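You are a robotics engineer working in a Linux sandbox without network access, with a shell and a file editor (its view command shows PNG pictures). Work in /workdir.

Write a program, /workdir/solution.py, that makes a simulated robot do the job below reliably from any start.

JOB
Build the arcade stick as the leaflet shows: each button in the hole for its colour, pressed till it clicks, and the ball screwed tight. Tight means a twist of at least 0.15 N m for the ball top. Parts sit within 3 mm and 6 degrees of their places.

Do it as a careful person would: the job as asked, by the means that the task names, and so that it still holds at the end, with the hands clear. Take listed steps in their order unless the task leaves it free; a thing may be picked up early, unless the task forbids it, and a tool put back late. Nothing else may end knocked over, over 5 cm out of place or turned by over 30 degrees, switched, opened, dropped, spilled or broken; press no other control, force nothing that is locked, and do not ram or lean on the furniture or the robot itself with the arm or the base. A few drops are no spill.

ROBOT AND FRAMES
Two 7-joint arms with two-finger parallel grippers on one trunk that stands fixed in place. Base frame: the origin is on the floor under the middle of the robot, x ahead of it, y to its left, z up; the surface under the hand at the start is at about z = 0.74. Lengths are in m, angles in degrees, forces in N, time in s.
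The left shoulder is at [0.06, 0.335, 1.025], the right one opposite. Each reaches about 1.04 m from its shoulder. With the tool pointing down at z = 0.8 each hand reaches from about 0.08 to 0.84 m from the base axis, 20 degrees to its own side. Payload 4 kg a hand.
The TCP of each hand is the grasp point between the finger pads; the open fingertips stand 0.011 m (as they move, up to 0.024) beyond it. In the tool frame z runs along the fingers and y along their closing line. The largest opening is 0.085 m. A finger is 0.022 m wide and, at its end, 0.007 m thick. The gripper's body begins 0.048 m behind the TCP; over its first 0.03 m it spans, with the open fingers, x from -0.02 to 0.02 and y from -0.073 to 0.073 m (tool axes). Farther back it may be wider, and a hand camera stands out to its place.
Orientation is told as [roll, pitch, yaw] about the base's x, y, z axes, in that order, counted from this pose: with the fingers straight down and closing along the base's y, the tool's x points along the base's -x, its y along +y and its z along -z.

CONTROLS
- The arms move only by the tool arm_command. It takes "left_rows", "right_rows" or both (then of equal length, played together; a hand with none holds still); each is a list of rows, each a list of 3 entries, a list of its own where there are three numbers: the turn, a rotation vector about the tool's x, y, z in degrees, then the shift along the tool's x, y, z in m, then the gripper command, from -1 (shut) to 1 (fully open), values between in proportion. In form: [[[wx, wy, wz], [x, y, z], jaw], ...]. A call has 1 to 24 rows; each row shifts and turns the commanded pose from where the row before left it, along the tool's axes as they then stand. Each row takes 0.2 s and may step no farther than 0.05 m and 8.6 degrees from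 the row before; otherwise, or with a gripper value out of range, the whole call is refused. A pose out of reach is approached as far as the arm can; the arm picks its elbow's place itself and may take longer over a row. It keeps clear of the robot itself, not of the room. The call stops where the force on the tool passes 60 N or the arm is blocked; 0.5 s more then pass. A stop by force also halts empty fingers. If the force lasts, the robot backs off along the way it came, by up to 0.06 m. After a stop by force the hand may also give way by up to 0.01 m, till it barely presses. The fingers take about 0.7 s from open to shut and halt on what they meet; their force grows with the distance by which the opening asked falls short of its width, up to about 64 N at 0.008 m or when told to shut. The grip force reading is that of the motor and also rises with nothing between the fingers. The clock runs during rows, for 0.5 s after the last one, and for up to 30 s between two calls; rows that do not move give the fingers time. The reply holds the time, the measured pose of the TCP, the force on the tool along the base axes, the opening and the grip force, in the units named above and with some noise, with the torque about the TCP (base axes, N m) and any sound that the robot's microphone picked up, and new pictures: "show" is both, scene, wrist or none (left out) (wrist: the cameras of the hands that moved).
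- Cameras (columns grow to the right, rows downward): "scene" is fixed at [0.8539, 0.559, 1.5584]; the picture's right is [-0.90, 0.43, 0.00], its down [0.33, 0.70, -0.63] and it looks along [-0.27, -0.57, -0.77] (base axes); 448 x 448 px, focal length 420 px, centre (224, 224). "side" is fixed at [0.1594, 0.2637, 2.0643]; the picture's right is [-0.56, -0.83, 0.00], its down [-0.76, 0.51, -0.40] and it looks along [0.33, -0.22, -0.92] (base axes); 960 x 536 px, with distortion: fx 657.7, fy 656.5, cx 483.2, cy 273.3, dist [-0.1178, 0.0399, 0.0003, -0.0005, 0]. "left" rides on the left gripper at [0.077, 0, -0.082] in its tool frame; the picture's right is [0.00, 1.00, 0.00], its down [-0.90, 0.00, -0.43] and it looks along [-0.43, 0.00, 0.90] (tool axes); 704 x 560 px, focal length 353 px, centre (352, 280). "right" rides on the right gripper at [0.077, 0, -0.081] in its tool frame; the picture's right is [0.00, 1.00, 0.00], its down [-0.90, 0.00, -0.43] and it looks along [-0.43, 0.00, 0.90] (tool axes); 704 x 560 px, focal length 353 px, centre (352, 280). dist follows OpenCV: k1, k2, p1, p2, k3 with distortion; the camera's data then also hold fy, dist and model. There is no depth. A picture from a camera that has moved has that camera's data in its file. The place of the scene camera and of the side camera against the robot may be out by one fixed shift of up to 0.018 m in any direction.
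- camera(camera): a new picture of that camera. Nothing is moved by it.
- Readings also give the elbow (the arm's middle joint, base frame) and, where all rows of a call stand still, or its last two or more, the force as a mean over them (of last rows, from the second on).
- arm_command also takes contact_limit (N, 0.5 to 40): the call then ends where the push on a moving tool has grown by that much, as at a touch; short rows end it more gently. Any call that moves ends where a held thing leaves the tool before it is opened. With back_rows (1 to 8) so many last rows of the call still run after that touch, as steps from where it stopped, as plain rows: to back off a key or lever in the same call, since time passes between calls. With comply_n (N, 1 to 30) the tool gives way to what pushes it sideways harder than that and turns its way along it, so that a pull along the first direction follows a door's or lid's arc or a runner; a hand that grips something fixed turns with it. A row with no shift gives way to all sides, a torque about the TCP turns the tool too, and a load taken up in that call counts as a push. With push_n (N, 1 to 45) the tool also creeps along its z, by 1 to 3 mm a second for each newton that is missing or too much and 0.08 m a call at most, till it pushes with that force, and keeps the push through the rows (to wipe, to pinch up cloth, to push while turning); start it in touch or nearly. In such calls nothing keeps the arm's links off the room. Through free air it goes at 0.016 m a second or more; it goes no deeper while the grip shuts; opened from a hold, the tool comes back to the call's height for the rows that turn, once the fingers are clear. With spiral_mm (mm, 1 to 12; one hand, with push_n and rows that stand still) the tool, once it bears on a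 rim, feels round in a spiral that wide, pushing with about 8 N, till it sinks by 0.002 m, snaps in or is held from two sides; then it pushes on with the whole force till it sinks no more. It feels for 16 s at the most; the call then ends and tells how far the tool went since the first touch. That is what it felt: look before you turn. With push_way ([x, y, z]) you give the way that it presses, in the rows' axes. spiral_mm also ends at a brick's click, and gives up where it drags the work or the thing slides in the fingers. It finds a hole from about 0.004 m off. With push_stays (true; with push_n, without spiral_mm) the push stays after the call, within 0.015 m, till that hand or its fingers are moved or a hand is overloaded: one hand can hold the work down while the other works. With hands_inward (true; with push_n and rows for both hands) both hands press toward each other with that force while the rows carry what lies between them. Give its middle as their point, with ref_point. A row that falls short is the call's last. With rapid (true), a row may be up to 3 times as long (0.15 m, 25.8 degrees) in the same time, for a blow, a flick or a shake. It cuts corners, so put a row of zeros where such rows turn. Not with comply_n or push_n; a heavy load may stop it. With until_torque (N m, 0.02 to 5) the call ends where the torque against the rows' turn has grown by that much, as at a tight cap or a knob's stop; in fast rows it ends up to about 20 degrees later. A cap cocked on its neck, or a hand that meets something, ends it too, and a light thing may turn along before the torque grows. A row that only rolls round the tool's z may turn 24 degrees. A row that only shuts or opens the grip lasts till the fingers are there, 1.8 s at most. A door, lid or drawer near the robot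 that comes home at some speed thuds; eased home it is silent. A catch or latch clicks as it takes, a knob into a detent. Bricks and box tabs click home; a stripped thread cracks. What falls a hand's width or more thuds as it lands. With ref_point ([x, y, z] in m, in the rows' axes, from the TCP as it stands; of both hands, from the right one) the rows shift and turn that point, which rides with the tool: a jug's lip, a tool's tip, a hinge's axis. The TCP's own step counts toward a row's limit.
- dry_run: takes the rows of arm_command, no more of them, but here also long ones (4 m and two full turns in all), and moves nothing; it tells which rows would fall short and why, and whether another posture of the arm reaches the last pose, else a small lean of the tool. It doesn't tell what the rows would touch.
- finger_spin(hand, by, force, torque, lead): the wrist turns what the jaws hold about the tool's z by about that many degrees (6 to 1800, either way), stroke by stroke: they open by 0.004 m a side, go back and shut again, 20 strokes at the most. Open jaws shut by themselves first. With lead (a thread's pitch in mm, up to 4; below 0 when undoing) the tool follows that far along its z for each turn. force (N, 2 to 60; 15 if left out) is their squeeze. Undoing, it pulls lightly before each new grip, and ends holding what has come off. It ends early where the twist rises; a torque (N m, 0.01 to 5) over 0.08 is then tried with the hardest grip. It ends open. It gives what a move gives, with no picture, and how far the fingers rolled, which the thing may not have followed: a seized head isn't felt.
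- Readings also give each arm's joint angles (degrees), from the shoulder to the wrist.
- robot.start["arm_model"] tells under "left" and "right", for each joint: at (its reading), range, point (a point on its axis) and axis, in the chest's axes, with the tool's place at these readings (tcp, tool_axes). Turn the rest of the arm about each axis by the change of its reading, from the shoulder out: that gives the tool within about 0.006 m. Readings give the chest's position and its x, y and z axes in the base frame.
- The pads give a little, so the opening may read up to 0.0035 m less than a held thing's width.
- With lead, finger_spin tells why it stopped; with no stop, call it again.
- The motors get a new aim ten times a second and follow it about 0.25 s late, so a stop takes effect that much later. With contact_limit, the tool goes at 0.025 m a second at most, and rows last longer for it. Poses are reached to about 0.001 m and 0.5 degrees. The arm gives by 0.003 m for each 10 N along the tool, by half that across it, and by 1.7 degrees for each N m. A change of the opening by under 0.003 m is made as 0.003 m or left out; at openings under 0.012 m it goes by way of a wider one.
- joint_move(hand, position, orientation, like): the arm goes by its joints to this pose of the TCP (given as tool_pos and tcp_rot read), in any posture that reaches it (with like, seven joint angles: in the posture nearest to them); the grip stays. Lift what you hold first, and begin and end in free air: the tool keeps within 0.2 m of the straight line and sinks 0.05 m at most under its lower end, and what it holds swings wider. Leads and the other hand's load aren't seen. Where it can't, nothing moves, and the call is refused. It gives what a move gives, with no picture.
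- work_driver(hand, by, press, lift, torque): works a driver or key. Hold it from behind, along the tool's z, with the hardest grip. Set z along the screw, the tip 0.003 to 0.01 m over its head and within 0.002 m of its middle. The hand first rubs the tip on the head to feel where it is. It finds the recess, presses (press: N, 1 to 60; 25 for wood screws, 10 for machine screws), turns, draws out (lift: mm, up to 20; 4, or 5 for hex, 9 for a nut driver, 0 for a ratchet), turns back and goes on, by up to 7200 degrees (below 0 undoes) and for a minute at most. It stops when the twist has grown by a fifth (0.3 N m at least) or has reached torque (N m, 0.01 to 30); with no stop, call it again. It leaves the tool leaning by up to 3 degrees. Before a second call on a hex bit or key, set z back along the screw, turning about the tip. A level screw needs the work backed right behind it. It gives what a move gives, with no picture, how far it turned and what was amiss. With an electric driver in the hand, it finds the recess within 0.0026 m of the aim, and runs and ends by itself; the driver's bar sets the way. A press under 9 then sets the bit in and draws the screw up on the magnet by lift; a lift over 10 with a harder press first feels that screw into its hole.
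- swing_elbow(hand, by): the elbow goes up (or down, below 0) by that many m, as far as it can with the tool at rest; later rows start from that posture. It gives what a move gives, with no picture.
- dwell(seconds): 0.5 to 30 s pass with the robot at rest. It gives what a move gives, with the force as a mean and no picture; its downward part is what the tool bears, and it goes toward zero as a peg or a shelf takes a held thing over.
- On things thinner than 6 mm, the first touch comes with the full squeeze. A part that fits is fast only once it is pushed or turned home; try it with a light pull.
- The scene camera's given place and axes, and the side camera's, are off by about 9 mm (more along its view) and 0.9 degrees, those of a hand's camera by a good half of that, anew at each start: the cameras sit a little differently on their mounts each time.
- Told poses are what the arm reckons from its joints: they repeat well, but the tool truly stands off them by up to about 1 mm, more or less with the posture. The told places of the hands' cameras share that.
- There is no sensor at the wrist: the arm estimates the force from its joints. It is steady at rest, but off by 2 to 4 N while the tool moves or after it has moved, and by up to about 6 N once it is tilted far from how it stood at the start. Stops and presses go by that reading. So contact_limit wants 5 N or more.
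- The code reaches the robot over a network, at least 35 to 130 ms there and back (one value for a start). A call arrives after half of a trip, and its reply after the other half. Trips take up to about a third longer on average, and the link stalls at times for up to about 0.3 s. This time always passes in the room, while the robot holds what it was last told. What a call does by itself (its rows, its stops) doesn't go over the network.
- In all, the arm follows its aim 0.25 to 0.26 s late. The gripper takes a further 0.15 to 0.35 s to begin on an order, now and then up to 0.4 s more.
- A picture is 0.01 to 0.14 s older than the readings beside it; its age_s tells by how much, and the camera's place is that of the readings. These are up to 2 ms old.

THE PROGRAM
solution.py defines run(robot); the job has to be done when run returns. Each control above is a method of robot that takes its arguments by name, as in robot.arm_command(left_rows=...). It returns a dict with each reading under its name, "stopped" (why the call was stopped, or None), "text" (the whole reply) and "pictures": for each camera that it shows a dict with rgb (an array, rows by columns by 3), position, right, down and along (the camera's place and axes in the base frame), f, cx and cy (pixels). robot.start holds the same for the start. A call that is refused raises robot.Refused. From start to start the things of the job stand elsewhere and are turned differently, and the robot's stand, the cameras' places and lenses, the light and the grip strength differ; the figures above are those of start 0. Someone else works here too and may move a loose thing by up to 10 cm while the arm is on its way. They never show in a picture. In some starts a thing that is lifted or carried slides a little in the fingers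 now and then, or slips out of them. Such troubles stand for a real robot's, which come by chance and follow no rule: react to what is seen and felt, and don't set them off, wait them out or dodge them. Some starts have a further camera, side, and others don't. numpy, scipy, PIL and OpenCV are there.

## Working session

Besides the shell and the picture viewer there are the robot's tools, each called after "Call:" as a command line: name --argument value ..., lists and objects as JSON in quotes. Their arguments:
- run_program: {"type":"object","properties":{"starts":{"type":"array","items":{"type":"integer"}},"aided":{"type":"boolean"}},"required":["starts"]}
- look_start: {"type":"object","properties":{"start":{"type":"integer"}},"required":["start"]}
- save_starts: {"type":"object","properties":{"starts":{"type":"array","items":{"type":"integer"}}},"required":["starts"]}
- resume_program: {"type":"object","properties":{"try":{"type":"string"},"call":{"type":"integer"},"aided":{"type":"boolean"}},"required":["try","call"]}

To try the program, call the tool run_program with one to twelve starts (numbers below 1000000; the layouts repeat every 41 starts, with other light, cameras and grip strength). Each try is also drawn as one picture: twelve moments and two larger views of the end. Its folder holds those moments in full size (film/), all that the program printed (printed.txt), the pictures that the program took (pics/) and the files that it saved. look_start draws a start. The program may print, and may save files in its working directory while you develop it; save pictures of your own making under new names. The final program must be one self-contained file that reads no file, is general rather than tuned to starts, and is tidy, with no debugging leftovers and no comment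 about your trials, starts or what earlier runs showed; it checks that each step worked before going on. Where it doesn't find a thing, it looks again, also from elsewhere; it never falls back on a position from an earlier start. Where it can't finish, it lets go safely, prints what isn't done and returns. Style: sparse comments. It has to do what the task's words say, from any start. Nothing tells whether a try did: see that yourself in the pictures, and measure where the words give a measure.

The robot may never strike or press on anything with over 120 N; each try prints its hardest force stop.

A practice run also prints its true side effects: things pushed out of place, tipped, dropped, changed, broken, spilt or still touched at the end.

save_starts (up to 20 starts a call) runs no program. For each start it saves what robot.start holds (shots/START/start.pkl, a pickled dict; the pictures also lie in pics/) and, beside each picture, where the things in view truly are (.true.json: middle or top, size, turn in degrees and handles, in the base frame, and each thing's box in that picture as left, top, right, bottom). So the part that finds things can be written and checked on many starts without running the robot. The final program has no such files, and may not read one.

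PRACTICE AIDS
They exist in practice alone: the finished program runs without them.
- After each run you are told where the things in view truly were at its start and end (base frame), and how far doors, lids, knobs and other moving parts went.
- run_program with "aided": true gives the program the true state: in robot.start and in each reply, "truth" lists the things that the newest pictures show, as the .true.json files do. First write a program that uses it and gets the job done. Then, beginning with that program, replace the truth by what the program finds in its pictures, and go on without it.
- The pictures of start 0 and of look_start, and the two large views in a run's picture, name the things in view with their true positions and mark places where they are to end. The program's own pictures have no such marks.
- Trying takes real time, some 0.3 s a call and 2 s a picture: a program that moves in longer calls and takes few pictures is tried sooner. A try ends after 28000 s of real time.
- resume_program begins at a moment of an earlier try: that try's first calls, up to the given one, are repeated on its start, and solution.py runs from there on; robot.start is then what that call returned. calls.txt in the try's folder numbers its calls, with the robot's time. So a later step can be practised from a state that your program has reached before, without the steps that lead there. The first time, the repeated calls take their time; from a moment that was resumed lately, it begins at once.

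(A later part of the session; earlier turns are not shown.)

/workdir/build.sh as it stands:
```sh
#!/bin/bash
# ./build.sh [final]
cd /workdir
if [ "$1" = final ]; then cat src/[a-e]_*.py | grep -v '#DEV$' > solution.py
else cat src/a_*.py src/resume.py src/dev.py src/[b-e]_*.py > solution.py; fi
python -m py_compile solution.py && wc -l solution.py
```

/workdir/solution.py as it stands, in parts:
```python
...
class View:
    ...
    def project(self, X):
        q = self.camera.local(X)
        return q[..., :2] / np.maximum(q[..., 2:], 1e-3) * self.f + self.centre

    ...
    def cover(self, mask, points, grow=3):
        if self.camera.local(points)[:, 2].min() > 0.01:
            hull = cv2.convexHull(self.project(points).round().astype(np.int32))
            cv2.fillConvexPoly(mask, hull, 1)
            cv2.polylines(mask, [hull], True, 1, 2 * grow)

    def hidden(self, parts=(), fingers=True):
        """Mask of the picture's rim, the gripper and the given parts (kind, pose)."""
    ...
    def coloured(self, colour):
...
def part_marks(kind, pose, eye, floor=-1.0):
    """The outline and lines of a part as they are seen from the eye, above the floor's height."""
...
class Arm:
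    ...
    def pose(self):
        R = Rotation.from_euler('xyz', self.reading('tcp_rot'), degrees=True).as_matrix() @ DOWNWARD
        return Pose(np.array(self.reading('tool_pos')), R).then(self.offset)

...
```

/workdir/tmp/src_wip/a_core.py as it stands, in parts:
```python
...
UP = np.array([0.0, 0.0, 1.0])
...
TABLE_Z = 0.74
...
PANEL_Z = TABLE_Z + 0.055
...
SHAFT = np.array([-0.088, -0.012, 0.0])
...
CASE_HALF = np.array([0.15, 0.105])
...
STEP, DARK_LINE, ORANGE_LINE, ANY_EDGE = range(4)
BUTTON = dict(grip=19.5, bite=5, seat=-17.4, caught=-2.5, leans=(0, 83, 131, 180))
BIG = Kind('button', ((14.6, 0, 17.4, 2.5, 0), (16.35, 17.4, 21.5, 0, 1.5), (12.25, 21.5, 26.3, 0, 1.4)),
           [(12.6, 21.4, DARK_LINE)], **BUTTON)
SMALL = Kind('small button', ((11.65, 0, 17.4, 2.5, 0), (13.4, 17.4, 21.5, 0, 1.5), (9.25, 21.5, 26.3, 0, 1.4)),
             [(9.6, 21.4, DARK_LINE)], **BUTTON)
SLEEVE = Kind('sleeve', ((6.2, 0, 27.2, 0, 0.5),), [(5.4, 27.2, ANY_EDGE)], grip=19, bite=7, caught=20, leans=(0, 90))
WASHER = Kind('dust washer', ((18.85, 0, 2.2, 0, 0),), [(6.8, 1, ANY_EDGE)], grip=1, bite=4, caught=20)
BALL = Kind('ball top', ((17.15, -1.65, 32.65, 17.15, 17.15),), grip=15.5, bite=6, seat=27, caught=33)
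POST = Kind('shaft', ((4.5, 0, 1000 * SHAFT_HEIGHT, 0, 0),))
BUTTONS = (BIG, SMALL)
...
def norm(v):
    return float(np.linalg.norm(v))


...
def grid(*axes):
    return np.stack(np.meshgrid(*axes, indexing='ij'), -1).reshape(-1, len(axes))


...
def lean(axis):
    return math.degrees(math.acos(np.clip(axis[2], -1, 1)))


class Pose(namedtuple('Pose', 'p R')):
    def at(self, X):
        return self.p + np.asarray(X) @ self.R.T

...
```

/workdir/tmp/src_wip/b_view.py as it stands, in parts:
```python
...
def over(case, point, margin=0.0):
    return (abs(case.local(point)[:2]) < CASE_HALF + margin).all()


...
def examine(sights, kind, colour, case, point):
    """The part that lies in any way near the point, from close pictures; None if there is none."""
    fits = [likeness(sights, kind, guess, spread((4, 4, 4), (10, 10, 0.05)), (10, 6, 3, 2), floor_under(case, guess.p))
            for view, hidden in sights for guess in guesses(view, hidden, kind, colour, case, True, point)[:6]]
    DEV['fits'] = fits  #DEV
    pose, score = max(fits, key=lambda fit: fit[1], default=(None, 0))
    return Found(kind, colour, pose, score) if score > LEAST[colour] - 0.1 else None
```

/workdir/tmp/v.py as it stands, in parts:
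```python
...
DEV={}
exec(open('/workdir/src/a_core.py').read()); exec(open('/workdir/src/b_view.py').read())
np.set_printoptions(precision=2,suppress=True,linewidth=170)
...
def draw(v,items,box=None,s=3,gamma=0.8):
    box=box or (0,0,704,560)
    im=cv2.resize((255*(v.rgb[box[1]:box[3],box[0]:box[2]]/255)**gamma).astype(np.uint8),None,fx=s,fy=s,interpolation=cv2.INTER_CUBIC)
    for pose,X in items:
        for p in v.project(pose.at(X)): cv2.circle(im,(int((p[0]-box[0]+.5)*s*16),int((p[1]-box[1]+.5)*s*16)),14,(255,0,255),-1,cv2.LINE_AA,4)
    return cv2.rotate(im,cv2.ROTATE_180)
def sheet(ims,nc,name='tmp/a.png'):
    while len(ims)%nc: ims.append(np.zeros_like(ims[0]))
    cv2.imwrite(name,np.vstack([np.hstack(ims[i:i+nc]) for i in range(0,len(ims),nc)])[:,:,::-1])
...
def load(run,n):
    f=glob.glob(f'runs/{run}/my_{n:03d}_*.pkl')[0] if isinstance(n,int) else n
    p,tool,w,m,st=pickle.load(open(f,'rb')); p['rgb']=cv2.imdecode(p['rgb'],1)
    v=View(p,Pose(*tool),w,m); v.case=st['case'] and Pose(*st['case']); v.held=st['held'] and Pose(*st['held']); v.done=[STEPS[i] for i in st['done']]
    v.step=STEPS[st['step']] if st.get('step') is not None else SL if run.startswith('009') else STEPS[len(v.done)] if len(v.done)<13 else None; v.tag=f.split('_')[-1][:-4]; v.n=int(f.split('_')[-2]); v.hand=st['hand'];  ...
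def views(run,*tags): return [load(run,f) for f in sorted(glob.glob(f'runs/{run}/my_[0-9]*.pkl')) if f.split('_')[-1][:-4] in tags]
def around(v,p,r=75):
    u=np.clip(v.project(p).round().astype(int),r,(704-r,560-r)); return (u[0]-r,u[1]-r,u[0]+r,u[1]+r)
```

```bash
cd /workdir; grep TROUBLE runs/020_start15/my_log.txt
cat > tmp/t3.py <<'E'
exec(open('tmp/v.py').read())
KN={'arcade button':BIG,'small arcade button':SMALL,'shaft sleeve':SLEEVE,'dust washer':WASHER,'ball top':BALL}
def sets():
  for run in ('018_start3','019_start7','020_start15'):
    P=pickle.load(open(f'tmp/P_{run.split("start")[1]}.pkl','rb'))
    for k,c in enumerate(P):
        vs=views(run,'ins%d'%k); c=np.array(c)
        t=[t for v in vs for t in v.truth if norm(np.array(t['centre'])-c)<0.003][0]; kind=KN[t['name']]
        if kind in (SLEEVE,WASHER): colour='black'
        else:
            def amount(col):
                return sum(v.coloured(col)[u[1]-12:u[1]+12,u[0]-12:u[0]+12].mean() for v in vs for u in [v.project(c).round().astype(int)])
            colour=('orange' if c[1]<0.2 else 'white') if kind is SMALL else max(['red','green','blue','yellow'],key=amount)
        yield run,k,vs,t,kind,colour,c
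def screen(v,p):
    h=v.hidden([(POST,Pose(v.case.at(SHAFT),np.eye(3)))])
    if not over(v.case,p): v.cover(h,v.case.at(grid(*[(-half,half) for half in CASE_HALF],(TABLE_Z-PANEL_Z,0))),1)
    return h
def main(quiet=False):
  res=[]; ims=[]
  for run,k,vs,t,kind,colour,c in sets():
    t0=time.time(); sights=[(v,screen(v,c)) for v in vs]
    f=examine(sights,kind,colour,vs[0].case,c+(0.005,-0.004,0))
    if f is None: print(run[9:],k,kind.name,colour,t['tilt'],'NONE',max([s for p,s in DEV['fits']],default=0)); continue
    mid=f.pose.at(UP*((0.0275 if kind in BUTTONS else kind.foot+kind.top)/2-kind.foot))
    other=max([s for p,s in DEV['fits'] if lean(f.pose.R.T@p.R[:,2])>20],default=0)
    bad=min(abs(lean(f.pose.R[:,2])-t['tilt']),abs(180-lean(f.pose.R[:,2])-t['tilt']) if colour=='black' else 99)>4 and kind is not BALL
    if bad or not quiet: print(run[9:],k,kind.name[:6],colour,t['tilt'],'%.0f'%lean(f.pose.R[:,2]),((mid-c)*1000).round(1),'%.2f/%.2f'%(f.score,other),'BAD' if bad else '')
    res.append((run,k,kind.name,colour,tuple(f.pose),t,bad))
    if bad: ims+=[draw(v,[(f.pose,part_marks(kind,f.pose,v.camera.p)[0][::2])],around(v,c,53),2) for v in vs]
  pickle.dump(res,open('tmp/tumbled.pkl','wb'))
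  if ims: sheet(ims,6)
if __name__=='__main__': main(len(sys.argv)>1)
E
python - <<'E'
p='/workdir/src/a_core.py'; s=open(p).read()
s=s.replace("((14.6, 0, 17.4, 2.5, 0), (16.35","((14.6, 0, 17.4, 0.5, 0), (16.35").replace("[(12.6, 21.4, DARK_LINE)]","[(12.6, 21.4, DARK_LINE), (14.2, 0, ANY_EDGE)]")
s=s.replace("((11.65, 0, 17.4, 2.5, 0), (13.4","((11.65, 0, 17.4, 0.5, 0), (13.4").replace("[(9.6, 21.4, DARK_LINE)]","[(9.6, 21.4, DARK_LINE), (11.25, 0, ANY_EDGE)]")
open(p,'w').write(s)
E
python tmp/t3.py
```

```text
3 0 sleeve black 90 90 [-2.8  0.4 -0.4] 1.63/1.50 
3 1 dust w black 180 0 [-2.2 -0.1 -0.2] 1.98/0.00 
3 2 button blue 0 2 [0.6 0.2 1.1] 1.03/0.94 
3 3 button green 83 83 [ 0.4 -0.3 -0.9] 1.14/0.93 
3 4 button red 83 81 [-0.1  1.4 -1.3] 0.97/0.76 
3 5 button green 0 5 [1.4 0.3 2.9] 1.12/1.11 BAD
3 6 button red 131 137 [ 0.1 -1.1 -1.9] 1.32/1.02 BAD
3 7 button blue 83 84 [ 0.1  0.7 -1. ] 1.10/0.90 
3 8 button yellow 0 5 [0.7 0.5 2.4] 1.21/1.14 BAD
3 9 small  white 83 82 [-3.7 -0.7 -0.4] 1.41/1.06 
3 10 small  orange 180 176 [-1.7  0.4 -3.6] 1.33/1.11 BAD
3 11 ball t red 39 4 [-2.7  0.1  0.9] 1.66/0.00 
7 0 sleeve black 0 0 [ 1.5 -0.4  1.4] 1.54/0.87 
7 1 dust w black 0 1 [ 2.  -0.4  0.1] 1.75/0.00 
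7 2 button blue 0 3 [ 0.7 -1.1  2.8] 1.27/1.23 
7 3 button yellow 131 130 [-0.2 -0.6 -0.2] 1.38/1.00 
7 4 button green 83 83 [ 0.5 -1.2  0.7] 1.06/0.83 
7 5 button red 83 83 [ 0.4 -1.2 -0.3] 1.31/0.96 
7 6 button green 83 81 [ 0.9 -0.5 -0.5] 1.16/0.85 
7 7 button red 180 179 [-0.3 -1.3 -2.8] 1.08/0.97 
7 8 button blue 180 175 [ 0.5 -1.  -2. ] 1.32/1.23 BAD
7 9 button yellow 83 82 [ 0.6 -0.4 -0.4] 1.42/0.96 
7 10 small  orange 83 81 [ 1.1  0.2 -0.9] 1.41/1.10 
7 11 ball t red 56 9 [ 1.5 -0.6  0.1] 1.48/1.46 
15 0 sleeve black 0 1 [-0.2 -1.7  1. ] 1.77/0.96 
15 1 dust w black 0 1 [ 0.2 -1.9 -0.7] 1.99/0.00 
15 2 button blue 170 171 [-0.6 -0.6 -2.8] 1.37/1.19 
15 3 button yellow 83 82 [-1.4  0.6 -0.8] 1.42/1.12 
15 4 button green 62 60 [-0.5  0.7 -0. ] 1.59/0.76 
15 5 button red 83 82 [-0.2  0.4 -0.5] 1.33/1.04 
15 6 button green 83 82 [-0.6  0.7 -1. ] 1.32/0.99 
15 7 button red 83 83 [-0.3 -0.2 -0.8] 1.18/0.77 
15 8 button blue 0 0 [-0.7  0.4  0.7] 1.42/1.21 
15 9 button yellow 83 82 [-0.6 -0.4 -0.3] 1.24/0.95 
15 10 small button orange 83 NONE 0.8233865172741319
15 11 small button white 83 NONE 0.5944316883040013
15 12 ball t red 0 6 [ 0.2 -2.2  0.5] 1.48/0.00 
```

View /workdir/tmp/a.png

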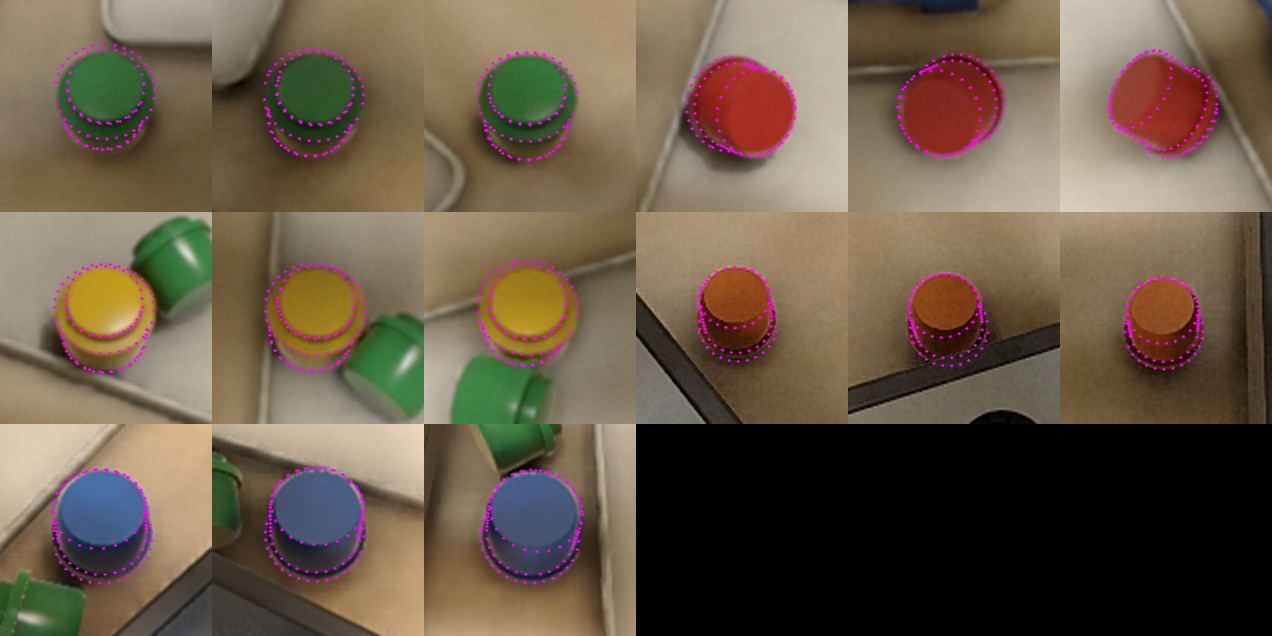

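```bash
cd /workdir; ls; ls tmp; wc -l src/*.py; cat build.sh; cat src/a_core.py
```

```text
__pycache__
build.sh
lib0.py
pics
runs
shots
solution.py
src
start0
tmp
P_15.pkl
P_3.pkl
P_7.pkl
a.png
b.png
ba.py
ba2.py
calls.py
f2.py
f3.py
fing.py
g_BIG.png
g_SLEEVE.png
g_SMALL.png
g_WASHER.png
geo.py
hue.py
mean.npy
mean.py
mkinspect.py
mkresume.py
mont.py
obs.py
q.py
reach.py
s1.py
s2.py
s3.py
s4.py
s5.py
scene_0.png
scene_12.png
scene_24.png
scene_36.png
sheet.py
short.py
sol_011.py
src_014
src_016
src_wip
t1.py
t2.py
t3.py
t4.py
tumbled.pkl
v.py
views.pkl
vis.py
  162 src/a_core.py
  344 src/b_view.py
  188 src/c_arm.py
  348 src/d_job.py
   71 src/dev.py
    1 src/resume.py
 1114 total
#!/bin/bash
# ./build.sh [final]
cd /workdir
if [ "$1" = final ]; then cat src/[a-e]_*.py | grep -v '#DEV$' > solution.py
else cat src/a_*.py src/resume.py src/dev.py src/[b-e]_*.py > solution.py; fi
python -m py_compile solution.py && wc -l solution.py
"""Builds the arcade stick: buttons as the leaflet shows, then sleeve, dust washer and ball."""
import copy
import math
import re
from collections import namedtuple
from functools import cached_property

import cv2
import numpy as np
from scipy.ndimage import gaussian_filter1d, map_coordinates
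from scipy.spatial.transform import Rotation

UP = np.array([0.0, 0.0, 1.0])
DOWNWARD = np.diag([-1.0, 1.0, -1.0])
TABLE_Z = 0.74
TRAY_Z = TABLE_Z + 0.004
PANEL_Z = TABLE_Z + 0.055
CARRY_Z = PANEL_Z + 0.088
OPEN = 0.085
SPARE = 0.008
SQUEEZE = 0.006
WRIST = 0.3095

# The panel in its own frame. Holes: far row, near row, MENU, START.
HOLES = np.array([(-4, 4, 0), (29, 18, 0), (65, 18, 0), (101, 12, 0), (-8, -35, 0), (25, -21, 0),
                  (61, -21, 0), (97, -27, 0), (-118, 74, 0), (-78, 74, 0)]) / 1000
HOLE_RADII = [0.015] * 8 + [0.012] * 2
SHAFT = np.array([-0.088, -0.012, 0.0])
SHAFT_HEIGHT = 0.036
CASE_HALF = np.array([0.15, 0.105])
BAND = np.array([(-142.3, -58.25, 0), (-23.07, -77.53, 0), (34, -65.83, 0), (142.3, -77.6, 0)]) / 1000
PLATE = np.array([(-142.3, -55, 0), (-142.3, 97.4, 0), (142.3, 97.4, 0), (142.3, -74, 0)]) / 1000


class Kind:
    """A round part, in mm from its foot: a stack of cylinders (radius, bottom, top, rounding below
    and above), lines on it (radius, height, kind of edge), the height at which it is gripped and
    how far the fingertips reach past that. Its own frame starts at the grip. Its foot ends at the
    seat's height over the panel and may be let go once it is under the caught height. Leans are
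    the angles at which it can rest on a flat top."""

    def __init__(self, name, stack, lines=(), grip=0, bite=0, seat=0, caught=0, leans=(0,)):
        self.name, self.leans = name, leans
        self.foot, self.bite, self.seat, self.caught = np.array([grip, bite, seat, caught]) / 1000
        self.stack = (np.array(stack) - (0, grip, grip, 0, 0)) / 1000
        self.lines = [(radius / 1000, (height - grip) / 1000, edge) for radius, height, edge in lines]
        self.width, self.top = 2 * self.stack[:, 0].max(), self.stack[-1, 2]

    @cached_property
    def rims(self):
        return np.vstack([radius * ring(16) + z * UP for radius, *ends in self.stack[:, :3] for z in ends])

    def depth(self, R):
        """How far its lowest point lies under the grip point when it is turned so."""
        return self.foot if self is BALL else -(self.rims @ R[2]).min()


STEP, DARK_LINE, ORANGE_LINE, ANY_EDGE = range(4)
BUTTON = dict(grip=19.5, bite=5, seat=-17.4, caught=-2.5, leans=(0, 83, 131, 180))
BIG = Kind('button', ((14.6, 0, 17.4, 0.5, 0), (16.35, 17.4, 21.5, 0, 1.5), (12.25, 21.5, 26.3, 0, 1.4)),
           [(12.6, 21.4, DARK_LINE), (14.2, 0, ANY_EDGE)], **BUTTON)
SMALL = Kind('small button', ((11.65, 0, 17.4, 0.5, 0), (13.4, 17.4, 21.5, 0, 1.5), (9.25, 21.5, 26.3, 0, 1.4)),
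             [(9.6, 21.4, DARK_LINE), (11.25, 0, ANY_EDGE)], **BUTTON)
SLEEVE = Kind('sleeve', ((6.2, 0, 27.2, 0, 0.5),), [(5.4, 27.2, ANY_EDGE)], grip=19, bite=7, caught=20, leans=(0, 90))
WASHER = Kind('dust washer', ((18.85, 0, 2.2, 0, 0),), [(6.8, 1, ANY_EDGE)], grip=1, bite=4, caught=20)
BALL = Kind('ball top', ((17.15, -1.65, 32.65, 17.15, 17.15),), grip=15.5, bite=6, seat=27, caught=33)
POST = Kind('shaft', ((4.5, 0, 1000 * SHAFT_HEIGHT, 0, 0),))
BUTTONS = (BIG, SMALL)

HUES = {'red': (-15, 12), 'orange': (14, 33), 'yellow': (35, 75), 'green': (95, 175), 'blue': (195, 245)}


class Trouble(Exception):
    """A step did not work this time."""


def unit(v):
    return v / np.linalg.norm(v, axis=-1, keepdims=True)


def norm(v):
    return float(np.linalg.norm(v))


def ring(n):
    a = np.arange(n) * 2 * math.pi / n
    return np.column_stack([np.cos(a), np.sin(a), np.zeros(n)])


def grid(*axes):
    return np.stack(np.meshgrid(*axes, indexing='ij'), -1).reshape(-1, len(axes))


def turn(vector):
    return Rotation.from_rotvec(vector).as_matrix()


def attitude(yaw, tilt=0.0):
    """Turned by yaw, with the lower end leaning that way by tilt (degrees)."""
    return Rotation.from_euler('yz', [-tilt, yaw], degrees=True).as_matrix()


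def heading(v):
    return math.degrees(math.atan2(v[1], v[0]))


def lean(axis):
    return math.degrees(math.acos(np.clip(axis[2], -1, 1)))


class Pose(namedtuple('Pose', 'p R')):
    def at(self, X):
        return self.p + np.asarray(X) @ self.R.T

    def local(self, X):
        return (np.asarray(X) - self.p) @ self.R

    def then(self, other):
        return Pose(self.at(other.p), self.R @ other.R)

    def inverse(self):
        return Pose(-self.p @ self.R, self.R.T)

    def nudged(self, x):
        return self.then(Pose(x[:3], turn(x[3:6])))

    def toward(self, other):
        """The nudge that leads to the other pose."""
        return np.concatenate([self.local(other.p), Rotation.from_matrix(self.R.T @ other.R).as_rotvec()])

    def shifted(self, v):
        return Pose(self.p + v, self.R)


def solve(residuals, x, sigma, scale):
    """Robust least squares over pixel residuals, with a prior of x around zero."""
    for _ in range(4):
        r = residuals(x)
        J = np.column_stack([residuals(x + e) - r for e in np.eye(len(x)) * 1e-6]) / 1e-6
        weighted = J.T / (1 + (r / scale) ** 2)
        x = x - np.linalg.solve(weighted @ J + np.diag(sigma ** -2), weighted @ r + x * sigma ** -2)
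    return x


def spread(millimetres, degrees):
    return np.concatenate([np.array(millimetres) / 1000, np.radians(degrees)])


def tip_reach(width):
    """How far the fingertips stand beyond the TCP at this opening."""
    s = width / 0.1142 - 0.099
    return 0.011 + 0.0571 * (math.sqrt(1 - s * s) - 0.764)


def finger_boxes(width):
    """Pad, backing and linkage of the finger at +y, as ranges along the tool's axes."""
    y, z = width / 2, tip_reach(width)
    return (((-0.011, 0.011), (y, y + 0.0075), (z - 0.038, z)),
            ((-0.008, 0.008), (y + 0.007, y + 0.0155), (z - 0.04, z - 0.006)),
            ((-0.014, 0.02), (y, 0.075), (-0.05, z - 0.036)))
```

```bash
cd /workdir; cat src/b_view.py
```

```text
class View:
    """A picture with its camera. The mount is the error of the camera's told pose."""

    def __init__(self, picture, tool, width, mount):
        self.rgb = np.asarray(picture['rgb'], np.float32)
        self.shape = self.rgb.shape[:2]
        self.f = picture['f']
        self.centre = np.array([picture['cx'], picture['cy']]) - 0.5
        u, _, v = np.linalg.svd(np.column_stack([picture[k] for k in ('right', 'down', 'along')]))
        self.told = Pose(np.array(picture['position'], float), u @ v)
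        self.tool, self.width = tool, width
        self.remount(mount)

    def remount(self, mount):
        self.camera = self.told.nudged(mount)
        return self

    def project(self, X):
        q = self.camera.local(X)
        return q[..., :2] / np.maximum(q[..., 2:], 1e-3) * self.f + self.centre

    def on_level(self, uv, z):
        q = (np.asarray(uv, float) - self.centre) / self.f
        ray = np.concatenate([q, np.ones(q.shape[:-1] + (1,))], -1) @ self.camera.R.T
        return self.camera.p + ray * (z - self.camera.p[2]) / np.minimum(ray[..., 2:], -0.05)

    def pixels(self, uv):
        at = np.clip(uv.round(), 0, (self.shape[1] - 1, self.shape[0] - 1)).astype(int)
        return at[..., 1], at[..., 0]

    def cover(self, mask, points, grow=3):
        if self.camera.local(points)[:, 2].min() > 0.01:
            hull = cv2.convexHull(self.project(points).round().astype(np.int32))
            cv2.fillConvexPoly(mask, hull, 1)
            cv2.polylines(mask, [hull], True, 1, 2 * grow)

    def hidden(self, parts=(), fingers=True):
        """Mask of the picture's rim, the gripper and the given parts (kind, pose)."""
        mask = np.pad(np.zeros(np.subtract(self.shape, 8), np.uint8), 4, constant_values=1)
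        if fingers:
            for box in finger_boxes(self.width):
                for side in (1, -1):
                    self.cover(mask, self.tool.at(grid(*box) * (1, side, 1)))
            mask[int(self.project(self.tool.at([0, 0, -0.035]))[1]):] = 1
        for kind, pose in parts:
            self.cover(mask, pose.at(kind.rims))
        return mask

    @cached_property
    def hsv(self):
        return cv2.cvtColor(cv2.GaussianBlur(self.rgb, (0, 0), 1) / 255, cv2.COLOR_RGB2HSV)

    def coloured(self, colour):
        hue, saturation, value = self.hsv.transpose(2, 0, 1)
        if colour in HUES:
            low, high = HUES[colour]
            return ((hue - low) % 360 < high - low) & (saturation > 0.42)
        around = cv2.medianBlur((value * 255).astype(np.uint8), 101) / 255
        if colour == 'white':
            return (saturation < 0.42) & (value > 0.5 * around)
        return (value < 0.75 * around) & (saturation * value < 0.12)

    @cached_property
    def edginess(self):
        """How much each pixel looks like an edge, then like a dark line, for eight directions across it."""
        image = cv2.GaussianBlur(np.log(self.rgb + 25), (0, 0), 1.1)
        gx, gy = (cv2.Sobel(image, cv2.CV_32F, k, 1 - k, scale=1 / 8) for k in (1, 0))
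        xx, xy, yy = (cv2.Sobel(image.mean(2), cv2.CV_32F, k, 2 - k, scale=1 / 4) for k in (2, 1, 0))
        ways = ring(16)[:8].astype(np.float32)
        slope = np.stack([np.sqrt(((gx * c + gy * s) ** 2).mean(2)) for c, s, _ in ways])
        bend = np.stack([xx * c * c + 2 * xy * c * s + yy * s * s for c, s, _ in ways])
        answer = np.maximum(np.concatenate([slope - 1.5 * np.roll(slope, 4, 0), bend]), 0)
        return np.sqrt(np.minimum(answer / 0.09, 1))

    def normals(self, pose, marks):
        X, along, across, _ = marks
        uv = self.project(pose.at(X))
        tangent = self.project(pose.at(X + 1e-4 * along)) - uv
        n = unit(tangent[:, ::-1] * (1, -1) + 1e-12)
        side = ((self.project(pose.at(X + 1e-4 * across)) - uv) * n).sum(1, keepdims=True)
        return uv, np.where(side < 0, -n, n)

    def match(self, pose, marks, reach, hidden):
        """Searches across each mark for its edge. Gives marks, edges, normals and how many were sought."""
        uv, n = self.normals(pose, marks)
        seen = hidden[self.pixels(uv)] == 0
        X, kind, uv, n = marks[0][seen], marks[3][seen], uv[seen], n[seen]
        t = np.arange(-reach - 3, reach + 3.01, 0.5)
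        at = (uv[:, None] + t[:, None] * n[:, None]).transpose(2, 0, 1)[::-1]
        rgb = np.stack([map_coordinates(self.rgb[..., k], at, order=1, mode='nearest') for k in range(3)], -1)
        grey = rgb.mean(2)
        slope = gaussian_filter1d(rgb, 1.6, axis=1, order=1) * 5
        answers = (slope.mean(2),
                   gaussian_filter1d(grey, 1.8, axis=1, order=2) * 12,
                   gaussian_filter1d(rgb[..., 2] - rgb[..., 0], 3.0, axis=1, order=2) * 30,
                   np.sqrt((slope ** 2).mean(2)))
        answer = np.choose(kind[:, None], answers) / (grey.mean(1, keepdims=True) + 25)
        peak = (answer[:, 1:-1] >= answer[:, :-2]) & (answer[:, 1:-1] >= answer[:, 2:]) & (answer[:, 1:-1] > 0.05)
        nearness = np.exp(-(t[1:-1] / reach) ** 2) * (abs(t[1:-1]) <= reach)
        score = np.sqrt(np.maximum(answer[:, 1:-1], 0)) * peak * nearness
        i, k = score.argmax(1) + 1, np.arange(len(X))
        a, b, c = answer[k, i - 1], answer[k, i], answer[k, i + 1]
        offset = t[i] + 0.25 * np.clip((a - c) / np.minimum(a - 2 * b + c, -1e-9), -1, 1)
        found = score.max(1) > 0
        return X[found], (uv + offset[:, None] * n)[found], n[found], len(X)

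    def misfit(self, pose, match):
        X, edge, n, _ = match
        return ((self.project(pose.at(X)) - edge) * n).sum(1)


def fit(sights, pose, marks_at, sigma, reaches):
    """Fits a thing's marks to the sights (view, hidden). Gives its pose and the share of marks that agree."""
    def residuals(x):
        return np.concatenate([view.misfit(pose.nudged(x), match) for (view, _), match in zip(sights, matches)])

    x = np.zeros(6)
    for reach in reaches:
        at = pose.nudged(x)
        matches = [view.match(at, marks_at(view, at), reach, hidden) for view, hidden in sights]
        x = solve(residuals, x, sigma, reach / 4)
    return pose.nudged(x), (abs(residuals(x)) < 0.8).sum() / max(sum(match[3] for match in matches), 40)


# Marks are points on a thing's edges: place, direction, the lighter or outer side, kind of edge.
def circle_marks(centre, radius, kind, n=48):
    u = ring(n)
    return centre + radius * u, np.cross(UP, u), u, np.full(n, kind)


def line_marks(a, b, across, kind, step):
    a, b = np.array(a, float), np.array(b, float)
    n = max(2, round(norm(b - a) / step))
    X = a + (np.arange(n)[:, None] + 0.5) / n * (b - a)
    return X, np.tile(unit(b - a), (n, 1)), np.tile(across, (n, 1)), np.full(n, kind)


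def joined(groups):
    return [np.concatenate(column) for column in zip(*groups)]


def panel_marks(filled=()):
    groups = [circle_marks(HOLES[j], r - 0.00005, STEP) for j, r in enumerate(HOLE_RADII) if j not in filled]
    groups.append(circle_marks(SHAFT, 0.0328, DARK_LINE, 72))
    for corners, side, kind in ((PLATE, -1, STEP), (BAND, 1, STEP), (BAND + (0, 0.00503, 0), 1, ORANGE_LINE)):
        for a, b in zip(corners, corners[1:]):
            groups.append(line_marks(a, b, side * np.cross(UP, unit(b - a)), kind, 0.003))
    return joined(groups)


def finger_marks(width):
    """The outline of both pads in the tool frame; their rounded corners are left out."""
    y, z = width / 2 + 0.0006, tip_reach(width)
    lines = np.array((((0.0108, y + 0.002, z - 0.0031), (0.0108, y + 0.006, z - 0.0031), (0, 0, 1)),
                      ((-0.005, y, z + 0.0011), (0.005, y, z + 0.0011), (0, -1, 0)),
                      ((-0.0117, y, z - 0.011), (-0.0117, y, z - 0.033), (0, -1, 0))))
    return joined(line_marks(a, b, side, STEP, norm(b - a) / 10)
                  for a, b, side in np.vstack([lines, lines * (1, -1, 1)]))


def part_marks(kind, pose, eye, floor=-1.0):
    """The outline and lines of a part as they are seen from the eye, above the floor's height."""
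    eye = pose.local(eye)
    if kind is BALL:
        radius, toward = kind.width / 2, unit(eye)
        a = unit(np.cross(toward, (0.3, 1, 0.2)))
        u = ring(96)[:, :2] @ np.array([a, np.cross(toward, a)])
        s = radius / norm(eye)
        X = radius * (s * toward + math.sqrt(1 - s * s) * u)
        return X, np.cross(toward, u), u, np.full(len(X), ANY_EDGE)
    groups = [circle_marks(height * UP, radius, edge) for radius, height, edge in kind.lines]
    for radius, bottom, top, below, above in kind.stack:
        for height, rounding, end in ((bottom, below, -1), (top, above, 1)):
            X, along, u, edge = circle_marks((height - end * rounding) * UP, radius - rounding, ANY_EDGE,
                                             round(radius * 4000))
            out = unit(np.cross(along, eye - X))
            out *= np.sign((out * u).sum(1, keepdims=True))
            keep = out[:, 2] * end > 0
            groups.append([column[keep] for column in (X + rounding * out, along, u, edge)])
        graze = math.degrees(math.acos(min(1.0, radius / max(norm(eye[:2]), 1e-6))))
        for side in (-1, 1) if top - bottom > 0.005 and graze > 30 else ():
            u = attitude(heading(eye) + side * graze)[:, 0]
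            groups.append(line_marks(radius * u + (bottom + below) * UP, radius * u + (top - above) * UP,
                                     u, ANY_EDGE, 0.0012))
    marks = joined(groups)
    X = marks[0]
    path = X[:, None] + np.geomspace(0.002, 0.045, 24)[:, None] * unit(eye - X)[:, None]
    reach, height = np.hypot(path[..., 0], path[..., 1]), path[..., 2]
    seen = pose.at(X)[:, 2] > floor
    for radius, bottom, top, below, above in kind.stack if kind is not WASHER else ():
        seen &= ~((reach < radius - 0.0003) & (height > bottom + below / 2) & (height < top - above / 2)).any(1)
    return [column[seen] for column in marks]


def fit_part(sights, kind, pose, sigma, reaches, floor=-1.0):
    return fit(sights, pose, lambda view, at: part_marks(kind, at, view.camera.p, floor), sigma, reaches)


def fit_case(view, case, filled, hidden):
    marks = panel_marks(filled)
    return fit([(view, hidden)], case, lambda *_: marks, spread((10, 10, 1), (0.2, 0.2, 3)), (8, 4, 2, 2))


def search_case(view):
    """Slides the panel's edges over a top view of the picture, at every yaw."""
    step, half = 0.0025, 72
    xs, ys = np.arange(0.2, 1.1, step), np.arange(-0.45, 0.55, step)
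    uv = view.project(grid(xs, ys, [PANEL_Z])).reshape(len(xs), len(ys), 2).astype(np.float32)
    top = cv2.remap(cv2.GaussianBlur(np.log(view.rgb.mean(2) + 25), (0, 0), 1), uv, None, cv2.INTER_LINEAR)
    slope = np.dstack(np.gradient(cv2.GaussianBlur(top, (0, 0), 1.2)))
    slope /= np.linalg.norm(slope, axis=2, keepdims=True) + 0.04
    slope[view.hidden()[view.pixels(uv)] > 0] = 0
    X, _, across, kind = panel_marks()
    best = (-1, None)
    for yaw in range(0, 360, 3):
        R = attitude(yaw)
        cells = ((X @ R.T)[kind == STEP, :2] / step).round().astype(int) + half
        template = np.zeros((2 * half + 1, 2 * half + 1, 2), np.float32)
        template[cells[:, 0], cells[:, 1]] = (across @ R.T)[kind == STEP, :2]
        _, score, _, (j, i) = cv2.minMaxLoc(cv2.matchTemplate(slope, template, cv2.TM_CCORR))
        if score > best[0]:
            best = score, Pose(np.array([xs[i + half], ys[j + half], PANEL_Z]), R)
    return best[1]


def levelled(case):
    return Pose(np.append(case.p[:2], PANEL_Z), attitude(heading(case.R[:, 0])))


def calibrate(views, case, filled, parts):
    """Finds the camera's mount and the case from several pictures of the panel."""
    panel = panel_marks(filled)
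    # Unknowns: the mount, the case, and how the arm truly stands off in each view.
    sigma = np.concatenate([spread((5, 5, 5), (1, 1, 1)), spread((20, 20, 0.1), (0.02, 0.02, 5))]
                           + [spread((0.1, 0.1, 0.1), (0.02, 0.02, 0.02))] * len(views))
    x = np.zeros(len(sigma))

    def cases(x):
        return [(view.remount(x[:6]), case.nudged(x[6:12]).nudged(off))
                for view, off in zip(views, x[12:].reshape(-1, 6))]

    def residuals(x):
        return np.concatenate([view.misfit(pose, match) for (view, pose), match in zip(cases(x), matches)])

    for reach in (14, 9, 5, 3, 2):
        matches = [view.match(pose, panel, reach, view.hidden(parts)) for view, pose in cases(x)]
        x = solve(residuals, x, sigma, reach / 4)
    DEV['calib'] = x  #DEV
    share = (abs(residuals(x)) < 0.8).sum() / max(sum(match[3] for match in matches), 1)
    return x[:6], levelled(case.nudged(x[6:12])), share


def finger_offset(views):
    """Where the camera sees the fingers, against their told place in the tool frame."""
    stack = np.stack([view.rgb for view in views])
    lighter = np.argsort(stack.mean(3), 0)[len(views) // 2:, ..., None]
    view = copy.copy(views[0])
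    view.rgb = np.take_along_axis(stack, lighter, 0).mean(0)
    pads = finger_marks(view.width)
    seen, share = fit([(view, view.hidden(fingers=False))], view.tool, lambda *_: pads,
                      spread((2, 2, 1), (0.2, 0.2, 0.3)), (12, 8, 4, 2))
    DEV['fingers'] = share  #DEV
    return view.tool.local(seen.p) if share > 0.6 else np.zeros(3)


def over(case, point, margin=0.0):
    return (abs(case.local(point)[:2]) < CASE_HALF + margin).all()


def floor_under(case, point):
    """The height under which the panel hides a part at this point."""
    return case.p[2] if over(case, point) else -1.0


def outline_scores(view, kind, pose, shifts, floor=-1.0):
    """How well the part's edges fit the picture after each of these shifts (pixels)."""
    marks = part_marks(kind, pose, view.camera.p, floor)
    uv, n = view.normals(pose, marks)
    direction = (np.arctan2(n[:, 1], n[:, 0]) * 8 / math.pi).round().astype(int) % 8 + 8 * (marks[3] == DARK_LINE)
    return view.edginess[(direction, *view.pixels(uv + np.asarray(shifts)[:, None]))].sum(1) / max(len(uv), 40)


def rests(kind, tumbled):
    """The ways in which a part may lie: its turn, the height of its grip point, and whether that is on the case."""
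    ways = [(0, TRAY_Z + (0.012 if kind is WASHER else 0))]
    if tumbled:
        ways += [(angle, level) for angle in kind.leans for level in (TABLE_Z + 0.002, PANEL_Z)]
        ways += [(angle, PANEL_Z + kind.seat) for angle in ((0, 33, 62) if kind in BUTTONS else (0,))]
    turns = [(attitude(yaw, angle), level) for angle, level in ways for yaw in range(0, 360, 20 if angle % 180 else 360)]
    return [(R, level + kind.depth(R), level > PANEL_Z - 0.03) for R, level in turns]


def guesses(view, hidden, kind, colour, case, tumbled, around=None):
    """For each patch of the picture and each rest, the pose whose outline fits best; the best come first."""
    tint = view.coloured(colour) & (hidden == 0)
    pixels = grid(np.arange(0, view.shape[1], 2), np.arange(0, view.shape[0], 2))
    pixels = pixels[cv2.blur(tint.astype(np.float32), (41, 41))[view.pixels(pixels)] > 0.05]
    if around is not None:
        pixels = pixels[np.linalg.norm(view.on_level(pixels, around[2]) - around, axis=1) < 0.03]
    patches, ways, found = (pixels // 32) @ (100, 1), rests(kind, tumbled), []
    for patch in np.unique(patches):
        members = pixels[patches == patch]
        middle = members.mean(0)
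        for R, height, on_case in ways:
            pose = Pose(view.on_level(middle, height), R)
            if not over(case, pose.p, 0.01) if on_case else over(case, pose.p, -0.005):
                continue
            skin = view.project(pose.at(0.6 * kind.rims[::3])) - middle
            places = members[tint[view.pixels(members[:, None] + skin)].mean(1) > (0.5 if colour in HUES else 0.7)]
            if len(places) and (abs(pose.p[:2] - (0.6, 0)) < (0.4, 0.6)).all():
                scores = outline_scores(view, kind, pose, places - middle, case.p[2] if on_case else -1.0)
                found.append((scores.max(), Pose(view.on_level(places[scores.argmax()], height), R)))
    return [pose for score, pose in sorted(found, key=lambda guess: -guess[0]) if score > 0.3]


def likeness(sights, kind, pose, sigma, reaches, floor=-1.0):
    """Fits a part to the sights. Gives its pose and a score, which nears 2 for a sharp and whole outline."""
    pose, share = fit_part(sights, kind, pose, sigma, reaches, floor)
    return pose, share + np.mean([outline_scores(view, kind, pose, [(0, 0)], floor)[0] for view, _ in sights])


LEAST = {'white': 0.85, 'black': 1.3, **dict.fromkeys(HUES, 0.95)}
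Found = namedtuple('Found', 'kind colour pose score')


def spot(view, hidden, kind, colour, case, tumbled):
    """All parts of this kind and colour in one picture."""
    sigma = spread((3, 3, 3), (8, 8, 0.05)) if tumbled else spread((3, 3, 0.05), (0.05,) * 3)
    tried, found = [], []
    for guess in guesses(view, hidden, kind, colour, case, tumbled):
        if len(tried) < 6 and all(norm(view.project(guess.p) - place) > 28 for place in tried):
            tried.append(view.project(guess.p))
            found.append(Found(kind, colour, *likeness([(view, hidden)], kind, guess, sigma, (3, 2),
                                                       floor_under(case, guess.p))))
    return [part for part in found if part.score > LEAST[colour]]


def examine(sights, kind, colour, case, point):
    """The part that lies in any way near the point, from close pictures; None if there is none."""
    fits = [likeness(sights, kind, guess, spread((4, 4, 4), (10, 10, 0.05)), (10, 6, 3, 2), floor_under(case, guess.p))
            for view, hidden in sights for guess in guesses(view, hidden, kind, colour, case, True, point)[:6]]
    DEV['fits'] = fits  #DEV
    pose, score = max(fits, key=lambda fit: fit[1], default=(None, 0))
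    return Found(kind, colour, pose, score) if score > LEAST[colour] - 0.1 else None
```

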